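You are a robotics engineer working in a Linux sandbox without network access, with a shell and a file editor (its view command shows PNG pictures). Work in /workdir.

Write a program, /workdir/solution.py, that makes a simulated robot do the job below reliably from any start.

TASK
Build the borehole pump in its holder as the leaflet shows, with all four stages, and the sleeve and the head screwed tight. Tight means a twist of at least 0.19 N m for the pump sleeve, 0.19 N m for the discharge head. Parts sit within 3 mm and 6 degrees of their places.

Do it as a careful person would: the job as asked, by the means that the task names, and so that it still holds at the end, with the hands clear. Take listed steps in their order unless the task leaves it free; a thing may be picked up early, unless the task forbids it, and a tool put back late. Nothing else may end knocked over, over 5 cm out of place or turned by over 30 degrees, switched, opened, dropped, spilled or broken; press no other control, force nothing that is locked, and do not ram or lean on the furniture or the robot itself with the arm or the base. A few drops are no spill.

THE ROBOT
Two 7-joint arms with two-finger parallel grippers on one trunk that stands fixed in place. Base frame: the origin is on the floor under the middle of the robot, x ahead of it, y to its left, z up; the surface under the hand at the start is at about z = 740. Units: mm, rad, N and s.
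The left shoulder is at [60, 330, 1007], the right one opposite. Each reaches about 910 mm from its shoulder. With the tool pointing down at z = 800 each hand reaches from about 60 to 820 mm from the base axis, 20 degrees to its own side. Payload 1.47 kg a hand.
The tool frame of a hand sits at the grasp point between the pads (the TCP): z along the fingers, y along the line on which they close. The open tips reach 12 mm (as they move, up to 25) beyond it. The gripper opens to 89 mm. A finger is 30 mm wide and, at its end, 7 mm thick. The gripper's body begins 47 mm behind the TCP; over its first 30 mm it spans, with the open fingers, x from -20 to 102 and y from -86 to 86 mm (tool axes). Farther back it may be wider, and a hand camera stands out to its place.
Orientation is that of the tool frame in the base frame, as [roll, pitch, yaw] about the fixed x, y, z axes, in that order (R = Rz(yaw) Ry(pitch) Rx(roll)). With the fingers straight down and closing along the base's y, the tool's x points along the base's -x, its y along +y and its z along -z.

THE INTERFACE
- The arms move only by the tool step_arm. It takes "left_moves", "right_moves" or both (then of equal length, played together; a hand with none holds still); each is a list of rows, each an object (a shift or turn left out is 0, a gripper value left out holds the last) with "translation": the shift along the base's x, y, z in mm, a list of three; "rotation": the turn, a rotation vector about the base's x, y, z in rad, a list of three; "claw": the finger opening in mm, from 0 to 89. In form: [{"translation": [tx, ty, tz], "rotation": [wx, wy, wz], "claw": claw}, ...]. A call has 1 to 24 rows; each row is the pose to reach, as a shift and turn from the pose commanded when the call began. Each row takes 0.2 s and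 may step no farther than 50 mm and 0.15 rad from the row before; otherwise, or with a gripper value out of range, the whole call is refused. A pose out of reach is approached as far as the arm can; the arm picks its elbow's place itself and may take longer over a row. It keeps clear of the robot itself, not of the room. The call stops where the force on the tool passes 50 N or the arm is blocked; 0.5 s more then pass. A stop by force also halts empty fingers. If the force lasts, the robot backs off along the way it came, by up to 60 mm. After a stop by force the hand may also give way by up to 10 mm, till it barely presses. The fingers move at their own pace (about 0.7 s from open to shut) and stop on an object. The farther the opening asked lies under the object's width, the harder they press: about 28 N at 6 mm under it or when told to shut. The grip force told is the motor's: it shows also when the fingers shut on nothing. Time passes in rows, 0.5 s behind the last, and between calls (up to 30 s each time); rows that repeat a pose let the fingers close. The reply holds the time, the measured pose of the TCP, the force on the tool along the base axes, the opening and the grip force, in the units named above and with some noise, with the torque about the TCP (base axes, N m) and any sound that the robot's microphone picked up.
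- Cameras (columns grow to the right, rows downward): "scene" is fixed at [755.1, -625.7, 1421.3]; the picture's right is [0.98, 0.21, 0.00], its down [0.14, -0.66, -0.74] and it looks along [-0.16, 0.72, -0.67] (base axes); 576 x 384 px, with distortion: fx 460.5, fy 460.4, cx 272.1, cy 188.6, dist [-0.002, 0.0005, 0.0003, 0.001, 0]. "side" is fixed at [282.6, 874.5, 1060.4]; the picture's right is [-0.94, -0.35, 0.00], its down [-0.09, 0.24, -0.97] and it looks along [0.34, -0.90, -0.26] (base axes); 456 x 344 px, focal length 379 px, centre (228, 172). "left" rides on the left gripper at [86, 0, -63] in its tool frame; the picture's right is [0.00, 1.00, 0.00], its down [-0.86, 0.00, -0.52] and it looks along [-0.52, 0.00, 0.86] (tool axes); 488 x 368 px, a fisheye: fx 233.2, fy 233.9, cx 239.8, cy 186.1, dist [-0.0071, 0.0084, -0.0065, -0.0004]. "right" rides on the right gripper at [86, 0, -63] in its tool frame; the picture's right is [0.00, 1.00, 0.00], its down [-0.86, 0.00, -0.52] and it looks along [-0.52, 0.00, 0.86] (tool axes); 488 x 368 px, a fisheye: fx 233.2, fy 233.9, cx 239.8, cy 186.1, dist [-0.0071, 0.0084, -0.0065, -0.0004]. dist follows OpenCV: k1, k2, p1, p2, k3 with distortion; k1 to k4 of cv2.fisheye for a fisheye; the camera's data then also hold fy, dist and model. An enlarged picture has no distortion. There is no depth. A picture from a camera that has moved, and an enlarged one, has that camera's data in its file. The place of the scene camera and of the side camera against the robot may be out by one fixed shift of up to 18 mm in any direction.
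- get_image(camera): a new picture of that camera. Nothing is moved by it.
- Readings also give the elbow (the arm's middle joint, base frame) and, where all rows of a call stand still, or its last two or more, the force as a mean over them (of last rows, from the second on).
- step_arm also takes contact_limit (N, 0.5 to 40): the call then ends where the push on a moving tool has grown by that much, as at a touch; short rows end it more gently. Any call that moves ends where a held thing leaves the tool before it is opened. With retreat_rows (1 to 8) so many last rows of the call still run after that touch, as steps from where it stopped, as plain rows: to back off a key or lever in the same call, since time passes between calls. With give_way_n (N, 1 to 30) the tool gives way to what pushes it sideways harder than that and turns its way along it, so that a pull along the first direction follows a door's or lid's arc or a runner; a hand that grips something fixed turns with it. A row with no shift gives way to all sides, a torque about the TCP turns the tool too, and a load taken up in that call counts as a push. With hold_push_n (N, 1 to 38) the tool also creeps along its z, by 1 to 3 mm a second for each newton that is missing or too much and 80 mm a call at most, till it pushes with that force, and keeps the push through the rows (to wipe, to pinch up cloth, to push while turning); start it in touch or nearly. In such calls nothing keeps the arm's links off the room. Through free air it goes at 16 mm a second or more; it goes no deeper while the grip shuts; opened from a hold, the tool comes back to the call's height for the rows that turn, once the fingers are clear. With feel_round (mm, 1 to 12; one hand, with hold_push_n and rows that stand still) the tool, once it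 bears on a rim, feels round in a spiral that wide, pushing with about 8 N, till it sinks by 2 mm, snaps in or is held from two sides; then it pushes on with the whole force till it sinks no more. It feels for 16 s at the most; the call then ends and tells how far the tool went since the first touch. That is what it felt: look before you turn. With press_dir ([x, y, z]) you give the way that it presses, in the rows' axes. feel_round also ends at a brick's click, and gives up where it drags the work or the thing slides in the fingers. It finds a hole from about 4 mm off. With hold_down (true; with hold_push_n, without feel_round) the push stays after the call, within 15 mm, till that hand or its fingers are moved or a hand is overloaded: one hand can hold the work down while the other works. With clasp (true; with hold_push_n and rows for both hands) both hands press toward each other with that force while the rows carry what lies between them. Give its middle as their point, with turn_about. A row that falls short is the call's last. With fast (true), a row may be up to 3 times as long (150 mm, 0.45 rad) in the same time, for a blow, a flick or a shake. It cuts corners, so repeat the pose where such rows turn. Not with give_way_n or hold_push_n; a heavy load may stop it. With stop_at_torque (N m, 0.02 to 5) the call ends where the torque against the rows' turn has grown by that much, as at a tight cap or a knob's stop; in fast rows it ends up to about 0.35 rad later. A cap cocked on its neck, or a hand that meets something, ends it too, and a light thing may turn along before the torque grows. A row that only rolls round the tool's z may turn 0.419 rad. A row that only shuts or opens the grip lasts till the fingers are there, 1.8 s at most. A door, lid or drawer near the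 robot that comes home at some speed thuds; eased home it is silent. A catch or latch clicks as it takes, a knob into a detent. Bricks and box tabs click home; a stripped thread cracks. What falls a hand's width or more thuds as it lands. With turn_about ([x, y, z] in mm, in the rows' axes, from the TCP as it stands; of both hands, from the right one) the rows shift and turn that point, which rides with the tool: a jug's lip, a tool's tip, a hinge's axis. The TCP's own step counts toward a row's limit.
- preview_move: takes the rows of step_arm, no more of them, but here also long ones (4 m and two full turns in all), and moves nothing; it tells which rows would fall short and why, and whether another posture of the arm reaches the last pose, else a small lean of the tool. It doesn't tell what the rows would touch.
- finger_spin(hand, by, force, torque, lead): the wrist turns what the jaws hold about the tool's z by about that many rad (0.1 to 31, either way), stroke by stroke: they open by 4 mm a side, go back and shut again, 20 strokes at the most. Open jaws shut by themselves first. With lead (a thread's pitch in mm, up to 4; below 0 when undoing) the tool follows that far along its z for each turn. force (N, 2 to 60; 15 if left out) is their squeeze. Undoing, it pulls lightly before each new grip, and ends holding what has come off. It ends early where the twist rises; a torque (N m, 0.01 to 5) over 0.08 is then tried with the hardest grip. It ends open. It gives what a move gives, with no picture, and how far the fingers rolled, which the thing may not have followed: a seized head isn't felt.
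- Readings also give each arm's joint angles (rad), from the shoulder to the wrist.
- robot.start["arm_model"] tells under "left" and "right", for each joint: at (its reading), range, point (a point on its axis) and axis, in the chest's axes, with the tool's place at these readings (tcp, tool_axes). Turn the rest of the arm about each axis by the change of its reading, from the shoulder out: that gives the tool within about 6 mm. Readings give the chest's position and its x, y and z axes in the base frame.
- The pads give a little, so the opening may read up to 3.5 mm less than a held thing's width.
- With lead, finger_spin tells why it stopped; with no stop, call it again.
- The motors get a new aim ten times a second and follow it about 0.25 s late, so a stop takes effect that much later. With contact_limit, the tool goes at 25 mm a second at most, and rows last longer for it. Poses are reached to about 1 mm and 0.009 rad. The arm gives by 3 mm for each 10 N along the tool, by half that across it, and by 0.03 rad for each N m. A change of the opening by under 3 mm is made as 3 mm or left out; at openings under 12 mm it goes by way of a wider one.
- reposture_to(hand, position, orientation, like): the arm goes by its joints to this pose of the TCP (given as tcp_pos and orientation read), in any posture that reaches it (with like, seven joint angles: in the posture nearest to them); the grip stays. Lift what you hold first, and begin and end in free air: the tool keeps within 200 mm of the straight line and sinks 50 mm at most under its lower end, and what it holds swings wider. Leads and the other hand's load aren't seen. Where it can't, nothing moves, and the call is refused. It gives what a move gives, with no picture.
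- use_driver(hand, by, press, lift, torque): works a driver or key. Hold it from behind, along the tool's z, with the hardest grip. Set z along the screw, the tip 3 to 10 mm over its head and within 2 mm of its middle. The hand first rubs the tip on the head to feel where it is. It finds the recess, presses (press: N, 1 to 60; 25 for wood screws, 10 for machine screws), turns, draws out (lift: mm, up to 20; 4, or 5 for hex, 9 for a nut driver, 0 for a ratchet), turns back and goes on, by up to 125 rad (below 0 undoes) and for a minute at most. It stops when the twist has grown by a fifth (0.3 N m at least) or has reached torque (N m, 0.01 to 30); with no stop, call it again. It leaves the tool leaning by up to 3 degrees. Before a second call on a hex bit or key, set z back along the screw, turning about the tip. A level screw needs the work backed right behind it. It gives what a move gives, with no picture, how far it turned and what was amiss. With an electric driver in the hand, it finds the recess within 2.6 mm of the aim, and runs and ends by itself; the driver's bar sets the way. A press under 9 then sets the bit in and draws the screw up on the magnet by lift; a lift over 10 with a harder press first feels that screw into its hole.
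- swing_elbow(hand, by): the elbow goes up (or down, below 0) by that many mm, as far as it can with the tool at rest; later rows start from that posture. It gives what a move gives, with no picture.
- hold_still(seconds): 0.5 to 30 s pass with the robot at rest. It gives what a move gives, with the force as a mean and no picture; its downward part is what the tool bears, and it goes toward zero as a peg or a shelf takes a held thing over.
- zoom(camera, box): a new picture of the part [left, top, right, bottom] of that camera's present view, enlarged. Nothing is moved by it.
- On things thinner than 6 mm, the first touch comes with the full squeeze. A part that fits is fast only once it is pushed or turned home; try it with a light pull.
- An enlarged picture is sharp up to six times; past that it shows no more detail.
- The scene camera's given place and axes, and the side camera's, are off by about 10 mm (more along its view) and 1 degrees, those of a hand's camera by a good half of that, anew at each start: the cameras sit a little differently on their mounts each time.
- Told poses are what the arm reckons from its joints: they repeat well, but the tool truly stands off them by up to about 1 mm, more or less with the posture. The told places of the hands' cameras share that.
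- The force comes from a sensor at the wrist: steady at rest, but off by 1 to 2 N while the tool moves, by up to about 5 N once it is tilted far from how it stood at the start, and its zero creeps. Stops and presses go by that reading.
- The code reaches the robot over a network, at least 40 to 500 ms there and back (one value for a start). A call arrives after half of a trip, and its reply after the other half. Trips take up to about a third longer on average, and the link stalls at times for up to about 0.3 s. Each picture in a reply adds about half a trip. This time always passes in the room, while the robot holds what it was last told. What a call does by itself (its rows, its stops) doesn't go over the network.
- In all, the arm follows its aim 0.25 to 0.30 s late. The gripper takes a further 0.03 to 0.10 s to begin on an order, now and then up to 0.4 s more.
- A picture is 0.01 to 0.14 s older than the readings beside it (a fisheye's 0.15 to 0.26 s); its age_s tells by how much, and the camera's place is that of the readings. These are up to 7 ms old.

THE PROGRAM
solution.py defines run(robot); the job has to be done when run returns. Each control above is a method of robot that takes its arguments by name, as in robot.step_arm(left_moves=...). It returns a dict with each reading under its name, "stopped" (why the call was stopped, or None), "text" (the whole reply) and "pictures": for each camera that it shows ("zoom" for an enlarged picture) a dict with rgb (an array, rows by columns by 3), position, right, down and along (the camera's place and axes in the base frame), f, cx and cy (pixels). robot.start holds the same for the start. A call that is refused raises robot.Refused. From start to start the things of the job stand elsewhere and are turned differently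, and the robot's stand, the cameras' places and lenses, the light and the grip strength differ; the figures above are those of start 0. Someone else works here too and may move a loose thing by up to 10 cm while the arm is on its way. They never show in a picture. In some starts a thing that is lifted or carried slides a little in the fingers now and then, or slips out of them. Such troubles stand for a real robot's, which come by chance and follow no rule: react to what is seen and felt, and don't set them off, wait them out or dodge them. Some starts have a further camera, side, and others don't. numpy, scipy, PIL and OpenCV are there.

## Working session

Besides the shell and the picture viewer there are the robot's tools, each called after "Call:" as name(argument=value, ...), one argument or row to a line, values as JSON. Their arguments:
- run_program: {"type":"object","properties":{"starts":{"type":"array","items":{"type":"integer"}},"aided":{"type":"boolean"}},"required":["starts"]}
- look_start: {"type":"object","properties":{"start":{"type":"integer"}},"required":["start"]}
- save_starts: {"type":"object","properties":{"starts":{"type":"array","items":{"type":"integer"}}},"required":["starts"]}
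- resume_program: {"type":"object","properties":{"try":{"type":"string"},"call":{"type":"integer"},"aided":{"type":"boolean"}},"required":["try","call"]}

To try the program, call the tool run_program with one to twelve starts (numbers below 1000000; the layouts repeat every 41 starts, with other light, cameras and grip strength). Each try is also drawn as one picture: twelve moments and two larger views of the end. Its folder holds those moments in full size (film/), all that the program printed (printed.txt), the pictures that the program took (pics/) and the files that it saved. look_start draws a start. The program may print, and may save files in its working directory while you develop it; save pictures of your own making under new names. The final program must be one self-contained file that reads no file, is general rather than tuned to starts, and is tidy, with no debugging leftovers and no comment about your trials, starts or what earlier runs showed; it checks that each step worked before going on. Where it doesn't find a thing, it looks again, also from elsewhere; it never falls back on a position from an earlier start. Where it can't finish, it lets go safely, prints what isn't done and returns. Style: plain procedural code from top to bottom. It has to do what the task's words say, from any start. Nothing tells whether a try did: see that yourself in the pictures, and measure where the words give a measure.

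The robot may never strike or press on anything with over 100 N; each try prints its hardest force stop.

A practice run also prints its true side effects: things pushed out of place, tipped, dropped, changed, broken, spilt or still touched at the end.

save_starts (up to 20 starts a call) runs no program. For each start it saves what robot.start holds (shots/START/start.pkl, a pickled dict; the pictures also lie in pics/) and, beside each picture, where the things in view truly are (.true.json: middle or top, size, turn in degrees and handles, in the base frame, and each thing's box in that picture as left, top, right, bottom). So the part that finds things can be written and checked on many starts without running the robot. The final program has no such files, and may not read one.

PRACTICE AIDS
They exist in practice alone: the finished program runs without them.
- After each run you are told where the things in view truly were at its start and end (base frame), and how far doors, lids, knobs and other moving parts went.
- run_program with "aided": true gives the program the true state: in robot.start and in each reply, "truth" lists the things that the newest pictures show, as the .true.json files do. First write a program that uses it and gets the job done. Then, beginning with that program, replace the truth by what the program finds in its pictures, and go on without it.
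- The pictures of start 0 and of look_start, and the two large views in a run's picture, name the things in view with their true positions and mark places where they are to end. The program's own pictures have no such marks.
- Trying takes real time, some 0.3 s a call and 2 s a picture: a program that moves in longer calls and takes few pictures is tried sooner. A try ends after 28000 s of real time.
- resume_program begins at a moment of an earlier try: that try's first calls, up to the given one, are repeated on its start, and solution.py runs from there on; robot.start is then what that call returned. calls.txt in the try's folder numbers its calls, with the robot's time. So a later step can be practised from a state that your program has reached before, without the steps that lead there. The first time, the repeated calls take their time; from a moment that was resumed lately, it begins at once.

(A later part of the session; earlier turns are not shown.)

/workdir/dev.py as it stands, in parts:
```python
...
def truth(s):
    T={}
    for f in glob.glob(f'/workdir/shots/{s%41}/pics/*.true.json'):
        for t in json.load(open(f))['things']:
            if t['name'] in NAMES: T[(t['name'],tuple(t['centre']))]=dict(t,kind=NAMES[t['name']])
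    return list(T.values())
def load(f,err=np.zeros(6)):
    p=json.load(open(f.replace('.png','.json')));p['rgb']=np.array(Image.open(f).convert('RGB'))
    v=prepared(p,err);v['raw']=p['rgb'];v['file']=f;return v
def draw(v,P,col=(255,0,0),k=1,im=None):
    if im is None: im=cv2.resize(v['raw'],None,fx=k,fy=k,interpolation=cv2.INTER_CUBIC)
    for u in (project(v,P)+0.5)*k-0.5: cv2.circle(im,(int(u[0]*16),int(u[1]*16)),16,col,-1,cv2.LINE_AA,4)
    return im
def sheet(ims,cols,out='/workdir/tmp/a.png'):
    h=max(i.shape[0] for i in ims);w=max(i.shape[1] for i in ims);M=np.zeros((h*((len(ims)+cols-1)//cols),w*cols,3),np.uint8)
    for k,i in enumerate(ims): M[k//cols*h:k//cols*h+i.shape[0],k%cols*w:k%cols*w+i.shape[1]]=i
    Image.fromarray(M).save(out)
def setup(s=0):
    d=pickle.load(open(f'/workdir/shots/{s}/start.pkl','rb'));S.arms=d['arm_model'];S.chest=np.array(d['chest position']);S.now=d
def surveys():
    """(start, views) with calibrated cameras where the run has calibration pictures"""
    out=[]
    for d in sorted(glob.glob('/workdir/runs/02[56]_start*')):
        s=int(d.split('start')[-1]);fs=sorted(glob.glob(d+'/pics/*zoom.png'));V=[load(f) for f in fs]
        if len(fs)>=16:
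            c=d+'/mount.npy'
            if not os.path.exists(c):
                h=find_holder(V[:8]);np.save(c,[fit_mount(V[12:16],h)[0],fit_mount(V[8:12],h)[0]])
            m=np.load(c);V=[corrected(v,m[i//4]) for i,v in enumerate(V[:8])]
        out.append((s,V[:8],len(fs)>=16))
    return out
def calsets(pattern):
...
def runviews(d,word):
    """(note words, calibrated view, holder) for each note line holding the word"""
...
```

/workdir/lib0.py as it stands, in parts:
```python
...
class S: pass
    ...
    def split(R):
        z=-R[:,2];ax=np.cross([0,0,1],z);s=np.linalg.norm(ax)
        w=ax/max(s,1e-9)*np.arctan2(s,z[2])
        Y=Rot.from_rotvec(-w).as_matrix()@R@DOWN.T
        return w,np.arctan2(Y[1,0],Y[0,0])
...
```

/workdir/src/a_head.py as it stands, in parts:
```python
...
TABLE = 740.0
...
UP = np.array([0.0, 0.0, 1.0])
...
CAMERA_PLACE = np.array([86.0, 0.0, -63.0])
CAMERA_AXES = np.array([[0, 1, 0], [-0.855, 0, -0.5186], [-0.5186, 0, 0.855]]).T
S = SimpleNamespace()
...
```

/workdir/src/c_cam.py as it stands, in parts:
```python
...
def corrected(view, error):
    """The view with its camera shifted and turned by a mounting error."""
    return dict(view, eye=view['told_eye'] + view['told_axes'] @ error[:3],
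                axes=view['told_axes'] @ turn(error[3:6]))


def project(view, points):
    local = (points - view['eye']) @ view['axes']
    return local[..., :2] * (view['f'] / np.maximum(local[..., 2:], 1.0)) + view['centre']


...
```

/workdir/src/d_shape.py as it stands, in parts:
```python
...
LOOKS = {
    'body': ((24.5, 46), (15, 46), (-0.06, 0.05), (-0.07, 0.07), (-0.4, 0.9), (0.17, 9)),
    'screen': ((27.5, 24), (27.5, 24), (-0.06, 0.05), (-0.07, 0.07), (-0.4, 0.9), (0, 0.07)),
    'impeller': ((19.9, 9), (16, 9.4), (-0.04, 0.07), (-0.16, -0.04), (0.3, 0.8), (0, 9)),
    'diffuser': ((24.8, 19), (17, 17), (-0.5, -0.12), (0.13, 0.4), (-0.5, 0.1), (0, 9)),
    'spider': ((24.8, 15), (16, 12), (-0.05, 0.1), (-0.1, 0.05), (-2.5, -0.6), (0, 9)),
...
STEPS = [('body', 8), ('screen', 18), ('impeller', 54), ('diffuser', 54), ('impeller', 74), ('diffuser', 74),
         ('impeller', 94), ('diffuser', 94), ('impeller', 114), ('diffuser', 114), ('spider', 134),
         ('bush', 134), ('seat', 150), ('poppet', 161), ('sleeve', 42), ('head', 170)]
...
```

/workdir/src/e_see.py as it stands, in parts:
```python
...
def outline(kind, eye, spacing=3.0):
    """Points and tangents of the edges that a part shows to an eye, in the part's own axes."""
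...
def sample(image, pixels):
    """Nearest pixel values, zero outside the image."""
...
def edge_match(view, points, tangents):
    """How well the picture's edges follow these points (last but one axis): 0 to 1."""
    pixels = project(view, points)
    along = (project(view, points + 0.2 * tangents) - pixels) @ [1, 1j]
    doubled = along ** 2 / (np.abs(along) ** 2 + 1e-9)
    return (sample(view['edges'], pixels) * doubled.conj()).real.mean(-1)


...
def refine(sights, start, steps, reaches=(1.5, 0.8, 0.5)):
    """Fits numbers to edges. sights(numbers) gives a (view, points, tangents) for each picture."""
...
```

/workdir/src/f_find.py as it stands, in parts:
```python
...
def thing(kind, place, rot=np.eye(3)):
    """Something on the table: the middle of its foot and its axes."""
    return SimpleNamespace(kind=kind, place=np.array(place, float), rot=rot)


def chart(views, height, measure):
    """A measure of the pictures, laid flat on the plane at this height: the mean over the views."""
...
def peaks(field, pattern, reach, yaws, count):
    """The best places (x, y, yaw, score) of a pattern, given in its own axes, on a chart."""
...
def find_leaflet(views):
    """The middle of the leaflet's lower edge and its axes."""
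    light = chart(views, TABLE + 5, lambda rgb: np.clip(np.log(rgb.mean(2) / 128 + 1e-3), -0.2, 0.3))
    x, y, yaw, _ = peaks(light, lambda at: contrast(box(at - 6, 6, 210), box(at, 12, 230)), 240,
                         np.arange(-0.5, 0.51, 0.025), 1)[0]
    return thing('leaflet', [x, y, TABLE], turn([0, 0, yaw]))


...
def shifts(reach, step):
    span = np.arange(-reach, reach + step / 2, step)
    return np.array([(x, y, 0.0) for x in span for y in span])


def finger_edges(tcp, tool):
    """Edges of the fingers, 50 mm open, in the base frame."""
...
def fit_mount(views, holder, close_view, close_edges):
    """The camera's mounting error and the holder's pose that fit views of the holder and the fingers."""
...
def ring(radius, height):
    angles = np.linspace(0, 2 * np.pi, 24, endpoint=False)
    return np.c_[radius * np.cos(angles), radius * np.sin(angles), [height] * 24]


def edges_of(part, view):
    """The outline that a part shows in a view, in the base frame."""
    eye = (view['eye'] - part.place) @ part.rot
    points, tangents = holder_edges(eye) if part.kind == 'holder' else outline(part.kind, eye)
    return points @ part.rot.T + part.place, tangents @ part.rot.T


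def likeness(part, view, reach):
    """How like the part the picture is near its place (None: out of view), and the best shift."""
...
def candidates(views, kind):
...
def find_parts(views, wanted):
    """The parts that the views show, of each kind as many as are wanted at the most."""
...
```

```bash
cd /workdir && cat t13.py t14.py t15.py; ls runs; cat runs/031_start110/notes.txt | cut -c1-200
```

```text
from dev import *
from scipy.sparse import lil_matrix
C=calsets('runs/029*')+calsets('runs/03[01]*')
def fe(k,n=12):
    y1,z1,y3,z4=k;P=[];T=[];u=np.linspace(0,1,n)[:,None]
    for s in (1,-1):
        for a,b in (((-12,y1,z1),(12,y1,z1)),((15,y3,z4-1),(15,y3,z4-9)),((15,28,z4),(15,31,z4))):
            a,b=np.array(a)*[1,s,1],np.array(b)*[1,s,1]
            P.append(a+u*(b-a));T.append(np.tile((b-a)/np.linalg.norm(b-a),(n,1)))
    return np.vstack(P),np.vstack(T)
def he(eye,d):
    points, tangents = [], []
    for half, height in ((d[:2], d[2]), (d[3:5], d[5])):
        for axis, sign in ((0, 1), (0, -1), (1, 1), (1, -1)):
            if sign * eye[axis] < (45,70)[axis] - 4 - (0 if height<11 else (13.5,31.4)[axis]):
                along = np.eye(3)[1 - axis]
                points.append(sign * half[axis] * np.eye(3)[axis] + height * UP+ along * half[1 - axis] * np.linspace(-0.9, 0.9, 8)[:,None]);tangents += [along] * 8
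    return np.vstack(points), np.array(tangents)
g0=np.array([25.9,22.7,33,21.2,45,70,7.3,31.5,38.6,15.6])
def sights(c,g,e):
    P,T=fe(g[:4]);out=[(corrected(c['fingers'],e),P@c['R'].T+c['tcp'],T@c['R'].T)]
    rot=turn([0,0,e[8]])@c['h'].rot
    for v in c['views']:
        p,t=he((v['told_eye']-c['h'].place)@c['h'].rot,g[4:])
        out.append((corrected(v,e),p@rot.T+c['h'].place+[*e[6:8],0],t@rot.T))
    return out
for c in C:
    v=c['fingers'];c['R']=v['told_axes']@CAMERA_AXES.T;c['tcp']=v['told_eye']-c['R']@CAMERA_PLACE
    m,c['h'],q=fit_mount(c['views'],c['holder'],v,finger_edges(c['tcp'],c['R']));c['e']=np.r_[m,0,0,0]
    c['found']=[edge_pixels(*s,0.8) for s in sights(c,g0,c['e'])]
st=np.array([4,4,4,.015,.015,.015,10,10,.05])
def res1(c,g,e):
    return np.concatenate([((project(v,p)-px)*ac).sum(1)*w*(3 if i==0 else 1) for i,((v,p,_),(px,ac,w)) in enumerate(zip(sights(c,g,e),c['found']))]+[0.3*e/st])
sizes=[len(res1(c,g0,c['e'])) for c in C];J=lil_matrix((sum(sizes)+10,10+9*len(C)));o=0
for i,n in enumerate(sizes): J[o:o+n,:10]=1;J[o:o+n,10+9*i:19+9*i]=1;o+=n
J[o:,:10]=1
for y1 in (25.9,25.35,None):
    def res(x):
        g=x[:10];w=np.full(10,0.3);t=g0.copy()
        if y1: w[0]=50;t[0]=y1
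        return np.concatenate([res1(c,g,x[10+9*i:19+9*i]*st) for i,c in enumerate(C)]+[(g-t)*w])
    x0=np.concatenate([g0]+[c['e']/st for c in C])
    if y1: x0[0]=y1
    r=least_squares(res,x0,jac_sparsity=J,loss='soft_l1',f_scale=0.5,max_nfev=25)
    E=r.x[10:].reshape(-1,9)*st
    print(y1,round(r.cost,1),r.x[:10],'mean',E.mean(0)[:6]*[1,1,1,100,100,100],'sd',E.std(0)[:6]*[1,1,1,100,100,100],flush=True)
from dev import *
TR={'110':(570,80),'86':(670,79.3),'95':(570,-20),'98':(570,30),'107':(570,29.3)}
for s,tr in TR.items():
    V=runviews(f'runs/031_start{s}',' axis ');E=[]
    for w,v,h,hand in V:
        if w[2] in('holder','seat','sleeve'): continue
        points=h.place+ring(2,154);tangents=np.cross(UP,ring(1,0));offsets=shifts(4,0.25)
        m=edge_match(v,points+offsets[:,None],tangents);start=offsets[m.argmax()]
        far=m[np.linalg.norm(offsets-start,axis=1)>1].max()
        sh=refine(lambda n:[(v,points+[*n,0],tangents)],start[:2],[1,1],(0.4,0.3))
        r=refine(lambda n:[(v,h.place+ring(n[0],154)+[*sh,0],tangents)],[2],[1],(0.4,0.3))
        E.append(np.r_[h.place[:2]+sh-tr,m.max(),far,r]);print(s,w[0],hand[0],w[2],E[-1]) if s in('110','86') else 0
    print(s,np.mean(E,0),np.std(E,0),np.min(E,0)[2],np.max(E,0)[3])
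from dev import *
ims=[]
for s,ts in (('110',(356,364,370)),('86',(509,)),('98',(435,440,446,452))):
    for w,v,h,hand in runviews(f'runs/031_start{s}',' axis '):
        if int(w[0]) in ts:
            points=h.place+ring(2,154);tangents=np.cross(UP,ring(1,0));offsets=shifts(4,0.25)
            m=edge_match(v,points+offsets[:,None],tangents);start=offsets[m.argmax()];print(s,w[0],start,m.max(),json.load(open(v['file'].replace('png','json'))).get('age_s'))
            u=project(v,h.place+154*UP).astype(int);im=draw(v,points+start,k=3);u=u*3
            ims.append(im[u[1]-150:u[1]+150,u[0]-150:u[0]+150])
sheet(ims,4)
004_start0
005_start0
006_start0
007_start0
008_start0
009_start0
010_start0
011_start0
012_start0
013_start0
014_start0
015_start0
016_start0
017_start0
018_start0
019_start0
020_start0
021_start0
022_start0
024_start1
024_start2
025_start12
025_start15
025_start16
025_start20
025_start27
025_start31
026_start44
026_start45
026_start46
026_start47
026_start48
026_start49
027_start44
027_start47
028_start44
028_start47
028_start50
028_start51
029_start101
029_start102
029_start82
029_start86
029_start91
029_start95
030_start50
030_start51
030_start82
030_start95
031_start107
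031_start110
031_start86
031_start95
031_start98
031_start99
38 mount right [ 4.29  3.05  5.21  0.44 -0.31  0.2 ] [569.06  78.55 740.  ] [0.92 0.81 0.87 0.91 0.97]
55 mount left [ -0.65  -6.41 -17.35   0.67  -0.01  -1.19] [570.23  80.37 740.  ] [0.95 0.8  0.89 0.82 0.93]
55 [('impeller', 0.95), ('screen', 0.89), ('seat', 0.88), ('poppet', 0.88), ('diffuser', 0.87), ('impeller', 0.87), ('impeller', 0.87), ('head', 0.86), ('impeller', 0.82), ('diffuser', 0.82), ('diffus
55 plan (0.08188336411463948, 'right')
76 locate poppet 0.91 [-1.8 -0.6  0. ]
82 grip poppet 12.0 [ 0.1  -0.47  0.14] 35.52
99 locate body 0.72 [-1.2 -1.2  0. ]
99 yaw body 112.3 1.7 0.75
99 plan (0.65, 'left')
111 locate body 0.74 [1.2 1.2 0. ]
116 grip body 9.9 [ 0.27 -0.01  0.03] 14.9
120 held body [-0.51 -0.9  -0.13  0.  ] [ 0.81 -0.74 -3.07  0.  ] [0.77 0.77]
120 TRUTH body [ 0.12 -0.63 -0.19] tilt 1 0.29 yaw -0.66
120 axis holder [ 0.28 -0.81] 0.87
126 lower body False 0.0 [-0.04  0.42  0.  ] [-0.3, 0.3, -3.1]
130 seated body 3.0 0.85 0.84 0.68
130 plan (0.0, 'left')
135 locate screen 0.45 [-1.8  1.8  0. ]
140 grip screen 57.3 [0.05 0.28 0.5 ] 0.0
147 held screen [ 0.44 -0.36 -0.    0.  ] [ 2.44 -0.12 -2.79 -0.01] [0.64 0.78]
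147 TRUTH screen [-1.76 -1.02  3.  ] tilt 1 0.51 yaw 2.5
147 axis body [ 0.79 -1.03] 0.91
153 lower screen False 1.02 [ 0.27 -0.11  1.02] [-0.3, -0.2, 0.2]
157 seated screen 6.0 0.56 0.52 0.43
157 plan (0.0, 'left')
164 locate impeller 0.84 [-1.8 -0.6  0. ]
169 grip impeller 40.0 [-0.14 -0.34  0.05] 0.0
176 held impeller [-1.6   0.22  0.    0.  ] [ 0.85  0.12 -2.64 -0.01] [0.6  0.76]
176 TRUTH impeller [-1.22 -0.37  2.85] tilt 0 0.7 yaw -6.34
176 yaw impeller 8.02 0.95 0.64
176 axis body [ 1.65 -2.22] 0.77
181 lower impeller False 0.11 [-0.38  0.59  0.11] [-0.6, 0.0, 0.6]
185 seated impeller 3.0 0.65 0.61 0.34
185 plan (-1.195299681007325, 'right')
196 locate diffuser 0.74 [-0.6 -0.6  0. ]
202 grip diffuser 49.6 [ 0.56 -0.05 -0.09] 0.0
209 held diffuser [ 0.1  -0.24  0.    0.  ] [-0.63  1.04 -1.23  0.01] [0.52 0.82]
209 TRUTH diffuser [-0.03  2.13  1.13] tilt 0 0.48 yaw 17.57
209 axis impeller [ 0.96 -2.46] 0.65
215 lower diffuser False 1.1 [ 0.05 -0.22  1.1 ] [0.7, 0.5, 0.4]
218 seated diffuser 3.0 0.59 0.55 0.3
218 plan (0.0, 'left')
228 locate impeller 0.74 [-0.6 -0.6  0. ]
234 grip impeller 38.7 [-0.06  0.49  1.25] 0.0
241 held impeller [-1.37 -0.03  0.01  0.  ] [ 1.23 -0.14 -2.46 -0.02] [0.72 0.75]
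241 TRUTH impeller [ 1.36 -0.25 -0.5 ] tilt 0 0.18 yaw -27.36
241 yaw impeller 26.36 0.88 0.65
241 axis diffuser [ 0.69 -0.69] 0.61
249 lower impeller False 0.31 [-0.36  0.38  0.31] [-1.4, 1.8, 1.0]
252 seated impeller 3.0 0.73 0.7 0.31
252 plan (0.0, 'left')
259 locate diffuser 0.77 [1.2 1.8 0. ]
264 grip diffuser 50.4 [0.52 0.54 1.01] 0.0
271 held diffuser [-0.39 -0.02  0.    0.  ] [ 1.11  0.11 -2.77  0.01] [0.72 0.79]
271 TRUTH diffuser [-2.17 -0.3   2.57] tilt 0 0.47 yaw 14.31
271 axis impeller [ 1.56 -1.35] 0.64
277 lower diffuser False 0.79 [-0.2  -0.35  0.79] [-0.4, -0.4, 0.9]
280 seated diffuser 2.0 0.61 0.61 0.24
280 plan (0.0, 'left')
287 locate impeller 0.8 [ 0.6 -0.6  0. ]
292 grip impeller 40.0 [-0.43  0.42 -0.15] 0.0
299 held impeller [-1.98  0.49 -0.    0.  ] [ 0.85  0.34 -2.71 -0.  ] [0.67 0.7 ]
299 TRUTH impeller [ 0.99 -0.56 -0.2 ] tilt 0 0.11 yaw 11.24
299 yaw impeller 49.27 0.93 0.71
299 axis diffuser [ 1.55 -0.76] 0.69
305 lower impeller False 0.8 [-0.96  0.34  0.8 ] [-1.3, -0.3, 0.6]
308 seated impeller 3.0 0.73 0.68 0.34
308 plan (0.0, 'left')
315 locate diffuser 0.81 [1.2 3.6 0. ]
320 grip diffuser 49.6 [0.09 0.18 0.61] 0.0
327 held diffuser [-1.7 -0.2  0.   0. ] [ 0.96  0.14 -2.61  0.01] [0.79 0.83]
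327 TRUTH diffuser [ 1.13 -1.01  0.1 ] tilt 0 0.0 yaw -23.79
327 axis impeller [ 1.88 -1.02] 0.73
333 lower diffuser False 1.6 [-0.98  0.58  1.6 ] [-2.5, 1.2, 3.8]
337 seated diffuser 1.0 0.63 0.63 0.24
337 plan (0.04541170233957054, 'left')
343 locate impeller 0.78 [-1.8 -0.   0. ]
349 grip impeller 38.7 [ 0.24 -0.18 -0.05] 0.0
356 held impeller [-1.77 -0.71  0.01  0.  ] [ 0.41 -0.62 -2.1  -0.02] [0.69 0.76]
356 TRUTH impeller [-0.5  -0.9   2.11] tilt 0 0.85 yaw 14.59
356 yaw impeller 46.98 0.95 0.74
356 axis diffuser [ 2.54 -0.81] 0.68
361 lower impeller True 38.91 [ 0.04 -0.45 38.91] [-0.9, 0.2, 1.5]
364 held impeller [-0.03  0.16 -0.    0.  ] [ 0.63  0.18 -0.54  0.  ] [0.65 0.69]
364 TRUTH impeller [-0.32 -0.75  1.71] tilt 1 0.24 yaw 1.36
364 yaw impeller 59.59 0.93 0.7
364 axis diffuser [ 2.72 -1.97] 0.74
368 lower impeller True 39.01 [ 0.53  0.33 39.01] [-1.5, 0.1, 2.1]
370 held impeller [0.21 0.08 0.   0.  ] [ 0.71  0.08 -0.35 -0.  ] [0.66 0.66]
370 TRUTH impeller [-0.45 -1.14  2.21] tilt 1 0.24 yaw 1.46
370 yaw impeller 59.59 0.94 0.71
370 axis diffuser [ 2.43 -1.86] 0.75
375 lower impeller True 2.31 [-0.69  0.52  2.31] [-1.4, 0.8, 1.2]
379 seated impeller 3.0 0.79 0.77 0.33
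379 plan (0.0, 'left')
385 locate diffuser 0.74 [1.2 1.8 0. ]
390 grip diffuser 49.6 [ 0.4  -0.35  0.71] 0.0
397 held diffuser [-1.03 -0.55  0.    0.  ] [ 1.32 -0.76 -2.39  0.01] [0.83 0.83]
397 TRUTH diffuser [ 0.79 -0.21  0.3 ] tilt 0 0.08 yaw -22.68
397 axis impeller [ 2.04 -0.69] 0.83
402 lower diffuser False 0.4 [0.02 0.09 0.4 ] [-1.5, 0.1, 1.0]
405 seated diffuser 1.0 0.72 0.72 0.25
405 plan (0.0, 'left')
412 locate spider 0.72 [-2.4  1.8  0. ]
418 grip spider 50.9 [-0.18 -0.17  0.11] 0.0
425 held spider [-0.95 -0.11  0.    0.  ] [ 0.86 -0.03 -2.18 -0.  ] [0.7  0.71]
425 TRUTH spider [ 1.41 -0.65 -0.5 ] tilt 0 0.07 yaw 2.4
425 axis diffuser [-0.23 -0.58] 0.77
429 lower spider False -0.2 [ 0.02 -0.2  -0.2 ] [-0.2, -0.7, 0.7]
433 seated spider 1.0 0.78 0.78 0.23
433 plan (0.0, 'right')
442 locate bush 0.78 [ 1.2 -0.6  0. ]
448 grip bush 16.8 [0.61 0.02 0.74] 0.0
455 held bush [-0.77  0.61 -0.    0.  ] [-0.69  0.63 -0.14  0.  ] [0.79 0.79]
455 TRUTH bush [0.34 1.84 0.1 ] tilt 0 0.13 yaw -9.59
455 axis spider [ 1.8  -3.19] 0.77
461 lower bush False 0.6 [-0.41  0.04  0.6 ] [0.2, 0.3, 0.8]
465 seated bush 2.0 0.82 0.82 0.33
465 plan (0.0, 'left')
474 locate seat 0.81 [3.6 1.8 0. ]
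480 grip seat 49.3 [ 0.17  0.05 -0.13] 0.0
487 held seat [-1.11 -0.07  0.    0.  ] [ 1.59 -0.34 -2.61  0.  ] [0.83 0.87]
487 TRUTH seat [ 0.43 -0.19  0.5 ] tilt 0 0.13 yaw 0.22
487 axis bush [ 1.99 -1.  ] 0.86
492 lower seat False 0.3 [-0.49 -0.05  0.3 ] [-1.6, -0.3, -0.4]
495 seated seat 1.0 0.91 0.91 0.29
495 plan (0.18109949817601234, 'left')
501 locate poppet 0.88 [-0.6  0.6  0. ]
507 grip poppet 11.5 [ 0.26 -0.06 -0.88] 0.0
514 held poppet [-0.62 -0.51  0.    0.  ] [ 1.19 -0.42 -2.08 -0.01] [0.97 0.93]
514 TRUTH poppet [ 1.03 -0.88 -0.3 ] tilt 0 0.18 yaw -22.6
514 axis seat [ 2.45 -0.78] 0.92
517 lower poppet False 0.9 [-0.18 -0.08  0.9 ] [-1.4, -0.2, 0.3]
521 seated poppet -1.0 0.92 0.92 0.31
527 locate sleeve 0.48 [ 1.8 -2.4  0. ]
527 label 0.0
537 locate sleeve 0.74 [-1.2 -0.6  0. ]
537 label -0.07
537 raise True 0.89 right
544 locate sleeve 0.65 [-0.  -1.8  0. ]
549 grip sleeve 56.8 [0.05 0.35 0.98] 33.33
564 plan (0.0, 'left')
571 locate sleeve 0.62 [ 1.8 -0.   0. ]
578 grip sleeve 57.9 [ 0.31 -0.42  0.39] 0.0
585 held sleeve [0.78 0.37 0.   0.  ] [ 0.57  0.37 -2.3   0.01] [0.86 0.86]
585 TRUTH sleeve [-0.59 -0.25 -0.2 ] tilt 0 0.26 yaw -0.76
585 axis seat [ 2.16 -2.37] 0.71
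595 lower sleeve False -0.1 [-0.1   0.41 -0.1 ] [-1.0, 0.4, -2.6]
650 spin sleeve 14.0 None [-1.15  2.15  9.41] ['chest position: [-0.1, 0.0, 1007.0]', 'chest axes: [[1.0, 0.0, 0.0], [0.0, 1.0, 0.0], [0.0, 0.0, 1.0]]', 'fingers rolled: 13.998', 'strokes: 6']
676 spin sleeve 4.01 the twist at the wrist rose to the torque asked for [-0.75  2.15  9.71] ['chest axes: [[1.0, 0.0, 0.0], [0.0, 1.0, 0.0], [0.0, 0.0, 1.0]]', 'fingers rolled: 4.014', 'strokes: 4', 
679 seated sleeve 5.0 0.82 0.76 0.48
679 plan (0.0, 'right')
687 locate head 0.72 [-0.6 -0.6  0. ]
693 grip head 56.8 [0.06 0.07 0.1 ] 0.0
700 held head [-1.36  0.68  0.01  0.  ] [-0.65  0.68 -0.76  0.  ] [0.8 0.8]
700 TRUTH head [ 0.39  1.35 -0.3 ] tilt 0 0.44 yaw 18.68
700 axis sleeve [ 0.66 -1.77] 0.7
706 lower head True 0.29 [-0.17 -0.54  0.29] [-0.9, 0.3, -2.2]
721 spin head 0.04 the twist at the wrist rose to the torque asked for [0.45 1.46 8.3 ] ['chest axes: [[1.0, 0.0, 0.0], [0.0, 1.0, 0.0], [0.0, 0.0, 1.0]]', 'fingers rolled: 0.035', 'strokes: 2', 'stop
725 seated head 5.0 0.78 0.63 0.61
```

```bash
cd /workdir && cat > t16.py <<'E'
from dev import *
import pickle,os
TR={'110':(570,80),'86':(670,79.3),'95':(570,-20),'98':(570,30),'107':(570,29.3)}
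if not os.path.exists('tmp/axis.pkl'):
    pickle.dump({s:[(w,v,h,hand) for w,v,h,hand in runviews(f'runs/031_start{s}',' axis ') if w[2] not in('holder','seat','sleeve')] for s in TR},open('tmp/axis.pkl','wb'))
A=pickle.load(open('tmp/axis.pkl','rb'))
def fit(v,points,tangents):
    offsets=shifts(4,0.25);m=edge_match(v,points+offsets[:,None],tangents);start=offsets[m.argmax()]
    sh=refine(lambda n:[(v,points+[*n,0],tangents)],start[:2],[1,1],(0.4,0.3))
    return sh,m.max()
for s,tr in TR.items():
    for w,v,h,hand in A[s]:
        p1=h.place+ring(2,154);t1=np.cross(UP,ring(1,0))
        b=thing('body',h.place+8*UP);p,t=outline('body',v['eye']-b.place,1.0);k=p[:,2]>128;p2,t2=p[k]+b.place,t[k]
        a=fit(v,p1,t1);c=fit(v,np.vstack([p1,p2]),np.vstack([t1,t2]));b=fit(v,p2,t2)
        print(s,w[0],hand[0],w[2][:4],*[f'{h.place[:2]+x[0]-tr} {x[1]:.2f} |' for x in (a,b,c)],len(p2))
E
python3 t16.py
```

```text
110 147 l body [0.31 0.18] 0.98 | [2.  0.4] 0.58 | [0.32 0.18] 0.78 | 17
110 176 l body [0.15 0.29] 0.88 | [0.14 0.27] 0.56 | [0.15 0.29] 0.74 | 17
110 209 r impe [ 0.47 -1.92] 0.98 | [ 1.22 -0.18] 0.74 | [ 0.48 -1.89] 0.85 | 19
110 241 l diff [0.93 0.6 ] 0.98 | [2.5  0.22] 0.78 | [0.93 0.63] 0.81 | 17
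110 271 l impe [0.89 0.14] 0.97 | [ 2.38 -0.52] 0.69 | [0.91 0.12] 0.83 | 17
110 299 l diff [1.   0.47] 0.98 | [2.52 0.14] 0.76 | [1.03 0.48] 0.83 | 17
110 327 l impe [1.   0.21] 0.97 | [1.07 0.16] 0.87 | [1.02 0.2 ] 0.91 | 17
110 356 l diff [1.13 0.53] 0.98 | [1.1  0.56] 0.57 | [1.12 0.54] 0.73 | 17
110 364 l diff [ 1.21 -2.7 ] 0.57 | [ 2.57 -1.17] 0.59 | [ 1.3  -0.14] 0.43 | 17
110 370 l diff [ 1.83 -0.18] 0.71 | [-0.64  4.8 ] 0.60 | [ 1.81 -0.19] 0.59 | 17
110 397 l impe [1.07 0.62] 0.96 | [2.22 2.25] 0.75 | [1.07 0.63] 0.80 | 17
110 425 l diff [0.83 0.27] 0.95 | [2.46 0.95] 0.87 | [0.83 0.27] 0.79 | 17
110 455 r spid [ 0.39 -1.66] 0.98 | [1.04 0.18] 0.90 | [ 0.41 -1.64] 0.88 | 17
110 487 l bush [1.19 0.13] 0.99 | [-0.1   1.07] 0.91 | [1.19 0.13] 0.86 | 17
86 143 l body [1.11 1.51] 0.97 | [1.17 1.71] 0.82 | [1.11 1.54] 0.91 | 17
86 179 l body [1.21 1.63] 0.97 | [1.29 1.55] 0.95 | [1.24 1.61] 0.96 | 17
86 211 l impe [1.27 1.18] 0.98 | [1.33 1.13] 0.86 | [1.29 1.16] 0.92 | 17
86 247 l diff [1.33 1.34] 0.97 | [1.46 1.27] 0.75 | [1.36 1.31] 0.86 | 17
86 286 r impe [-0.35  0.78] 0.97 | [-0.48  0.27] 0.77 | [-0.37  0.77] 0.86 | 25
86 324 l diff [1.46 1.5 ] 0.98 | [3.12 0.58] 0.64 | [1.5 1.5] 0.77 | 17
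86 365 r impe [-0.33  0.57] 0.97 | [-0.48  0.57] 0.91 | [-0.37  0.58] 0.91 | 25
86 404 l diff [1.19 1.15] 0.96 | [-0.29  2.62] 0.67 | [1.15 1.14] 0.69 | 19
86 443 r impe [-0.38  0.87] 0.96 | [0.43 1.4 ] 0.73 | [-0.41  0.79] 0.79 | 25
86 478 l diff [1.46 1.39] 0.97 | [ 1.43 -0.57] 0.79 | [1.52 1.38] 0.78 | 17
86 509 l spid [0.64 1.81] 0.74 | [0.86 2.76] 0.87 | [0.65 1.82] 0.78 | 19
86 544 l bush [1.55 1.42] 0.98 | [2.66 0.83] 0.99 | [1.56 1.41] 0.96 | 17
95 121 l body [ 0.96 -0.32] 0.97 | [ 1.04 -0.32] 0.89 | [ 0.99 -0.32] 0.93 | 17
95 153 l body [ 0.77 -0.27] 0.97 | [ 2.47 -0.  ] 0.67 | [ 0.79 -0.26] 0.83 | 17
95 189 r impe [0.04 0.23] 0.97 | [0.23 0.44] 0.65 | [0.05 0.23] 0.74 | 17
95 223 l diff [ 1.09 -0.25] 0.97 | [ 2.79 -0.3 ] 0.78 | [ 1.09 -0.24] 0.85 | 17
95 278 r impe [0.17 0.53] 0.97 | [0.24 0.59] 0.92 | [0.21 0.56] 0.94 | 17
95 312 l diff [ 1.25 -0.57] 0.97 | [ 0.92 -2.33] 0.62 | [ 1.26 -0.57] 0.80 | 17
95 345 r impe [0.28 0.37] 0.96 | [-0.13  2.16] 0.68 | [0.3  0.39] 0.77 | 17
95 378 l diff [ 1.13 -0.5 ] 0.98 | [ 1.7  -2.22] 0.69 | [ 1.13 -0.5 ] 0.82 | 17
95 410 r impe [0.34 0.39] 0.96 | [ 1.95 -1.77] 0.72 | [0.35 0.33] 0.77 | 19
95 438 r diff [0.19 0.43] 0.97 | [2.19 0.21] 0.77 | [0.22 0.47] 0.81 | 17
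95 465 r spid [0.14 0.52] 0.97 | [0.15 0.56] 0.95 | [0.14 0.54] 0.96 | 17
95 496 l bush [ 1.41 -0.31] 0.99 | [0.34 0.05] 0.98 | [ 1.39 -0.3 ] 0.94 | 17
98 149 l body [ 0.37 -0.81] 0.98 | [ 0.33 -0.8 ] 0.66 | [ 0.36 -0.8 ] 0.85 | 17
98 178 l body [-0.01 -1.01] 0.97 | [ 0.02 -1.06] 0.74 | [ 0.   -1.03] 0.87 | 17
98 206 l impe [ 0.43 -0.72] 0.98 | [ 0.54 -0.81] 0.64 | [ 0.44 -0.73] 0.84 | 17
98 236 l diff [ 0.39 -0.93] 0.97 | [ 0.38 -0.93] 0.69 | [ 0.39 -0.93] 0.84 | 17
98 265 l impe [ 1.02 -1.57] 0.97 | [ 1.13 -1.64] 0.95 | [ 1.06 -1.6 ] 0.95 | 17
98 292 l diff [ 0.62 -0.89] 0.98 | [ 1.58 -2.41] 0.74 | [ 0.65 -0.89] 0.85 | 17
98 322 r impe [0.14 0.84] 0.98 | [2.02 1.12] 0.81 | [0.14 0.84] 0.69 | 19
98 350 r diff [0.   1.33] 0.98 | [2.26 1.51] 0.77 | [-0.02  1.34] 0.77 | 19
98 377 r impe [-0.76  2.45] 0.38 | [-0.15  0.68] 0.76 | [1.18 1.42] 0.45 | 17
98 405 r diff [0.59 1.29] 0.96 | [ 0.68 -0.77] 0.82 | [0.58 1.33] 0.72 | 19
98 435 l spid [ 1.11 -0.89] 0.97 | [ 2.28 -2.43] 0.89 | [ 1.11 -0.91] 0.85 | 17
98 440 l spid [ 0.93 -0.72] 0.96 | [ 1.86 -2.35] 0.90 | [ 0.93 -0.73] 0.86 | 17
98 446 l spid [ 1.59 -0.73] 0.97 | [ 3.42 -2.87] 0.78 | [ 1.56 -0.71] 0.78 | 19
98 452 l spid [ 1.7  -0.75] 0.97 | [ 3.26 -2.66] 0.82 | [ 1.67 -0.74] 0.74 | 19
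107 217 l body [-0.58  0.55] 0.89 | [-0.43  0.61] 0.79 | [-0.53  0.56] 0.78 | 17
107 251 l body [-0.38  0.7 ] 0.91 | [-0.29  0.75] 0.75 | [-0.35  0.71] 0.80 | 17
107 285 l impe [-0.02  0.41] 0.90 | [0.12 0.42] 0.64 | [0.03 0.41] 0.77 | 17
107 321 l diff [-0.18  0.07] 0.92 | [-0.13  0.12] 0.65 | [-0.15  0.08] 0.76 | 17
107 407 l impe [0.2  0.47] 0.89 | [0.3  0.42] 0.63 | [0.24 0.47] 0.70 | 17
107 442 l diff [0.15 0.17] 0.93 | [ 1.18 -1.86] 0.68 | [0.18 0.19] 0.76 | 17
```

```bash
cd /workdir && cat > t17.py <<'E'
from dev import *
setup(17)
d='runs/031_start99';fs=sorted(glob.glob(d+'/pics/*zoom.png'));V=[load(f) for f in fs[:8]]
b=[t for t in truth(17) if t['kind']=='body'][0];print(b)
part=thing('body',[*b['centre'][:2],740]);ims=[]
for v in V:
    p,t=edges_of(part,v);print(sample(v['free'],project(v,p)).mean(),likeness(part,v,10));ims.append(cv2.resize(draw(v,p),None,fx=0.45,fy=0.45))
sheet(ims,4)
import collections
P=np.array([t['centre'] for s in range(41) for t in truth(s)]);K=[t['kind'] for s in range(41) for t in truth(s)]
print(P.min(0),P.max(0));B=P[[k=='body' for k in K]];print(B[np.argsort(-B[:,0])][:6],B[:,1].min(),B[:,1].max())
E
python3 t17.py
```

```text
{'name': 'inlet body', 'centre': [878.0, -80.0, 813.0], 'size': [58.0, 58.0, 146.0], 'yaw': 21.0, 'tilt': 0, 'foot_top_z': [740.0, 886.0], 'box': [160, 275, 188, 324], 'kind': 'body'}
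0.0 None
0.0 None
0.265625 None
0.0 None
0.0 None
0.63095236 None
1.0 (np.float64(0.5532698424161913), array([10.,  0.,  0.]))
0.0 None
[ 282. -444.  748.] [891. 566. 813.]
[[878. -80. 813.]
 [854. -90. 813.]
 [811. -95. 813.]
 [771. 190. 813.]
 [721. 158. 813.]
 [714. 321. 813.]] -157.0 365.0
```

View /workdir/tmp/a.png

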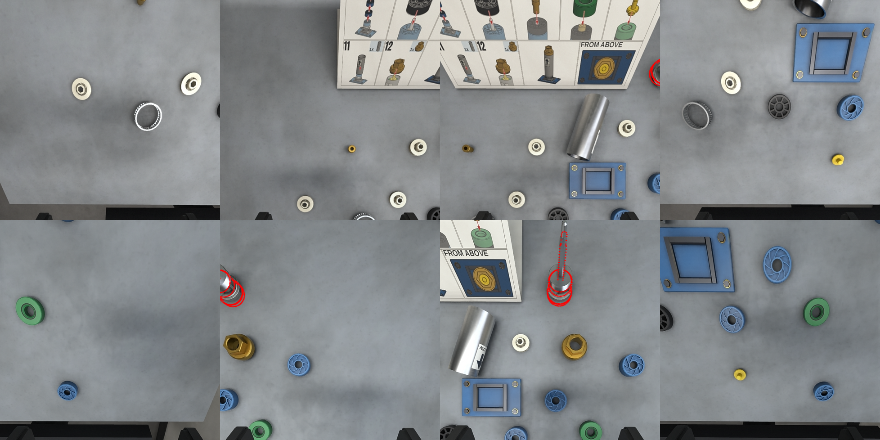

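```bash
cd /workdir && cat > t17.py <<'E'
from dev import *
setup(17)
d='runs/031_start99';fs=sorted(glob.glob(d+'/pics/*zoom.png'));V=[load(f) for f in fs[:8]]
M={}
for c in calsets(d):
    v=c['fingers'];R=v['told_axes']@CAMERA_AXES.T;tcp=v['told_eye']-R@CAMERA_PLACE
    m,h,q=fit_mount(c['views'],c['holder'],v,finger_edges(tcp,R));M['right' if 'right' in c['name'] else 'left']=m;print(m,h.place,q)
V=[corrected(v,M['left' if i<4 else 'right']) for i,v in enumerate(V)]
S.holder=h;S.leaflet=find_leaflet(V);print(S.leaflet)
P=find_parts(V,[k for k,_ in STEPS]);print([(p.kind,round(p.score,2)) for p in P])
for p in candidates(V,'body'): print(p.place,end=' ')
part=thing('body',[878,-80,740])
for v in V: print(likeness(part,v,3))
sheet([(V[6]['raw']*(0.5+0.5*V[6]['free'][...,None])).astype(np.uint8),draw(V[6],edges_of(part,V[6])[0])],2)
E
python3 t17.py; cat runs/031_start99/notes.txt | head -5 | cut -c1-400
```

```text
[ 4.07  4.18 10.34  0.01 -0.01 -0.  ] [621.93  81.73 740.  ] [np.float64(0.952252696710407), np.float64(0.8201001587622039), np.float64(0.8501869766279494), np.float64(0.9370481082082257), np.float64(0.9273538208351992)]
[-3.77 -2.55 -3.89  0.01  0.   -0.  ] [619.82  78.74 740.  ] [np.float64(0.9454044332306083), np.float64(0.8154253932950869), np.float64(0.9082035333886818), np.float64(0.8925141741876164), np.float64(0.9219399374967253)]
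namespace(kind='leaflet', place=array([848., 220., 740.]), rot=array([[ 1., -0.,  0.],
       [ 0.,  1.,  0.],
       [ 0.,  0.,  1.]]))
[('impeller', np.float64(0.93)), ('impeller', np.float64(0.91)), ('impeller', np.float64(0.89)), ('screen', np.float64(0.89)), ('diffuser', np.float64(0.87)), ('head', np.float64(0.84)), ('seat', np.float64(0.83)), ('diffuser', np.float64(0.83)), ('diffuser', np.float64(0.82)), ('impeller', np.float64(0.82)), ('spider', np.float64(0.81)), ('poppet', np.float64(0.8)), ('diffuser', np.float64(0.8)), ('bush', np.float64(0.85)), ('sleeve', np.float64(0.61))]
[532. 178. 740.] [614. -72. 740.] [ 732. -114.  740.] [532.  14. 740.] [ 696. -252.  740.] [ 694. -236.  740.] [570. 500. 740.] [512. 364. 740.] [ 546. -150.  740.] [532.  30. 740.] [512. 352. 740.] [ 548. -164.  740.] [ 372. -210.  740.] [ 370. -194.  740.] [622.  70. 740.] [618.  84. 740.] [ 256. -502.  740.] [696. 226. 740.] [ 236. -546.  740.] [ 256. -456.  740.] None
None
None
None
None
None
(np.float64(0.5661812917604366), array([3., 0., 0.]))
None
35 mount right [ 3.67  4.81  9.25  0.96 -0.76 -0.18] [621.74  81.71 740.  ] [0.95 0.78 0.61 0.93 0.92]
51 mount left [-3.87 -3.19 -4.95  0.35  0.26 -0.32] [619.61  78.53 740.  ] [0.95 0.78 0.91 0.82 0.91]
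51 [('impeller', 0.93), ('impeller', 0.91), ('impeller', 0.9), ('diffuser', 0.87), ('screen', 0.86), ('head', 0.84), ('diffuser', 0.83), ('diffuser', 0.83), ('seat', 0.82), ('poppet', 0.82), ('spider', 0.81), ('impeller', 0.8), ('diffuser', 0.8), ('bush', 0.85), ('sleeve', 0.61)]
51 relay 0.3 left
67 locate sleeve 0.38 [ 0.6 -7.2  0. ]
```

View /workdir/tmp/a.png

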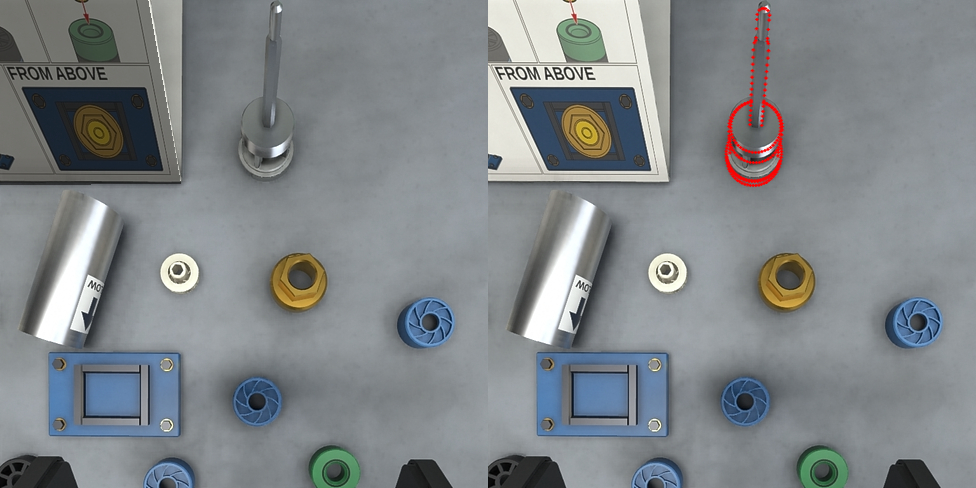

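```bash
cd /workdir && cat > t18.py <<'E'
from dev import *
import pickle
out={}
for d in sorted(glob.glob('runs/029*')+glob.glob('runs/03*')):
    s=int(d.split('start')[-1]);fs=sorted(glob.glob(d+'/pics/*zoom.png'))
    c=d+'/mount2.pkl'
    if len(fs)<18: continue
    if not os.path.exists(c):
        M={}
        for cs in calsets(d):
            v=cs['fingers'];R=v['told_axes']@CAMERA_AXES.T;tcp=v['told_eye']-R@CAMERA_PLACE
            m,h,q=fit_mount(cs['views'],cs['holder'],v,finger_edges(tcp,R));M['right' if 'right' in cs['name'] else 'left']=m
        pickle.dump((M,h),open(c,'wb'))
    M,h=pickle.load(open(c,'rb'))
    V=[load(f,M['left' if i<4 else 'right']) for i,f in enumerate(fs[:8])]
    S.holder=h;S.leaflet=find_leaflet(V);find_parts(V,[])
    row=[]
    for kind in LOOKS:
        radius, height = LOOKS[kind][0]
        found = np.array(peaks(chart(V, TABLE + height, edge_field),lambda at: np.exp(-((np.abs(at) - radius) / 2) ** 2 + 2j * np.angle(at) + 1j * np.pi),34, [0], 200))
        r=[]
        for t in truth(s):
            if t['kind']==kind:
                k=np.flatnonzero(np.linalg.norm(found[:,:2]-t['centre'][:2],axis=1)<6);r.append(k[0] if len(k) else 999)
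        row.append(f'{kind[:4]} {max(r)}')
    print(s,*row,flush=True)
E
python3 t18.py
```

```text
101 body 4 scre 2 impe 3 diff 4 spid 1 bush 1 seat 0 popp 0 head 0
102 body 3 scre 4 impe 3 diff 6 spid 1 bush 2 seat 1 popp 0 head 0
82 body 20 scre 0 impe 4 diff 4 spid 6 bush 0 seat 0 popp 0 head 1
86 body 8 scre 2 impe 3 diff 4 spid 5 bush 3 seat 3 popp 0 head 2
91 body 3 scre 5 impe 3 diff 5 spid 1 bush 0 seat 2 popp 0 head 0
95 body 4 scre 3 impe 3 diff 5 spid 4 bush 2 seat 3 popp 5 head 0
50 body 0 scre 0 impe 3 diff 4 spid 3 bush 0 seat 1 popp 0 head 0
51 body 3 scre 0 impe 3 diff 5 spid 3 bush 3 seat 1 popp 0 head 1
82 body 19 scre 0 impe 4 diff 4 spid 6 bush 0 seat 1 popp 0 head 0
95 body 5 scre 3 impe 3 diff 5 spid 4 bush 2 seat 3 popp 7 head 0
107 body 3 scre 0 impe 3 diff 6 spid 4 bush 0 seat 0 popp 0 head 2
110 body 17 scre 1 impe 3 diff 4 spid 3 bush 3 seat 1 popp 0 head 0
86 body 11 scre 2 impe 3 diff 5 spid 4 bush 2 seat 3 popp 0 head 1
95 body 3 scre 1 impe 3 diff 5 spid 2 bush 1 seat 3 popp 5 head 0
98 body 13 scre 1 impe 3 diff 5 spid 4 bush 4 seat 0 popp 1 head 1
99 body 999 scre 2 impe 3 diff 4 spid 4 bush 0 seat 3 popp 0 head 0
```

```bash
cd /workdir && cat >> dev.py <<'E'
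def survey(d):
    fs=sorted(glob.glob(d+'/pics/*zoom.png'));c=d+'/mount2.pkl'
    if len(fs)<18: return None
    if not os.path.exists(c):
        M={}
        for cs in calsets(d):
            v=cs['fingers'];R=v['told_axes']@CAMERA_AXES.T;tcp=v['told_eye']-R@CAMERA_PLACE
            m,h,q=fit_mount(cs['views'],cs['holder'],v,finger_edges(tcp,R));M['right' if 'right' in cs['name'] else 'left']=m
        pickle.dump((M,h),open(c,'wb'))
    M,h=pickle.load(open(c,'rb'))
    V=[load(f,M['left' if i<4 else 'right']) for i,f in enumerate(fs[:8])]
    S.holder=h;S.mount=M;S.leaflet=find_leaflet(V);find_parts(V,[])
    return V
E
cat > t18.py <<'E'
from dev import *
for d in sorted(glob.glob('runs/029*')+glob.glob('runs/03*')):
    s=int(d.split('start')[-1]);V=survey(d);row=[]
    t=[t for t in truth(s) if t['kind']=='body'][0]
    for radius,height in ((24.5,46),(25.3,40),(29,9),(28.7,4),(27,10),(25.3,33)):
        found = np.array(peaks(chart(V, TABLE + height, edge_field),lambda at: np.exp(-((np.abs(at) - radius) / 2) ** 2 + 2j * np.angle(at) + 1j * np.pi),34, [0], 200))
        dd=np.linalg.norm(found[:,:2]-t['centre'][:2],axis=1);k=np.flatnonzero(dd<10);row.append(f'{k[0]:3d}({dd[k[0]]:.0f})' if len(k) else '999   ')
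    print(s,*row,flush=True)
E
python3 t18.py
```

```text
101   4(3)  11(6)  13(8)  11(4)  14(8) 999   
102   3(3)   5(1)  12(9)  13(9)  13(9)   9(3)
82  20(1)  20(5)  12(1)  13(2)  13(2)  15(9)
86   8(3)  14(3)  13(1)  14(4)  14(2)  12(9)
91   3(2)   6(2)   8(2)  11(4)  13(4)   8(2)
95   4(1)   5(1)  14(9)  15(4)  16(9)   7(4)
50   0(0)   4(2)   9(2)   9(3)   9(4)   6(0)
51   3(3)   5(2)  10(2)   8(4)  12(4)   9(0)
82  19(2)  19(1)  13(7)  13(2)  13(4) 999   
95   5(1)   7(1)  14(4)  15(4)  15(10)   8(4)
107   3(2)   3(2)  12(8)  13(8)  14(8)   8(2)
110  17(0)  15(0) 999     14(3)  15(3)  18(7)
86  11(3)  15(3)  13(1)  15(4) 999     12(7)
95   3(1)   5(1)  14(7)  15(9)  15(4)   8(4)
98  13(3)  17(7)  10(1)  12(3) 999    999   
99  32(6)  25(8)  11(4)  10(2)  15(2) 999   
```

```bash
cd /workdir && tail -12 runs/031_start95/notes.txt | cut -c1-200; tail -14 runs/031_start95/calls.txt | cut -c1-420
```

```text
555 TRUTH poppet [-0.32 -0.5   0.2 ] tilt 0 0.0 yaw 21.09
555 axis seat [ 1.88 -1.04] 0.93
558 lower poppet False 1.8 [0.23 0.1  1.8 ] [0.0, 0.5, 0.5]
562 seated poppet -1.0 0.93 0.93 0.29
568 locate sleeve 0.61 [3.6 1.8 0. ]
568 label 0.0
575 locate sleeve 0.56 [-1.2 -2.4  0. ]
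575 label -0.06
575 raise True 0.59 left
582 locate sleeve 0.54 [0.6 0.6 0. ]
588 grip sleeve 56.8 [0.38 0.06 0.48] 44.69
598 TROUBLE the left hand does not reach its aim
340 573.5 s reposture_to
341 575.1 s step_arm
342 575.3 s zoom
343 577.2 s step_arm
344 580.5 s reposture_to
345 582.5 s step_arm
346 582.7 s zoom
347 584.0 s step_arm
348 586.9 s step_arm
349 588.2 s step_arm
350 590.0 s step_arm
351 592.4 s step_arm
352 597.5 s step_arm
353 598.6 s step_arm
```

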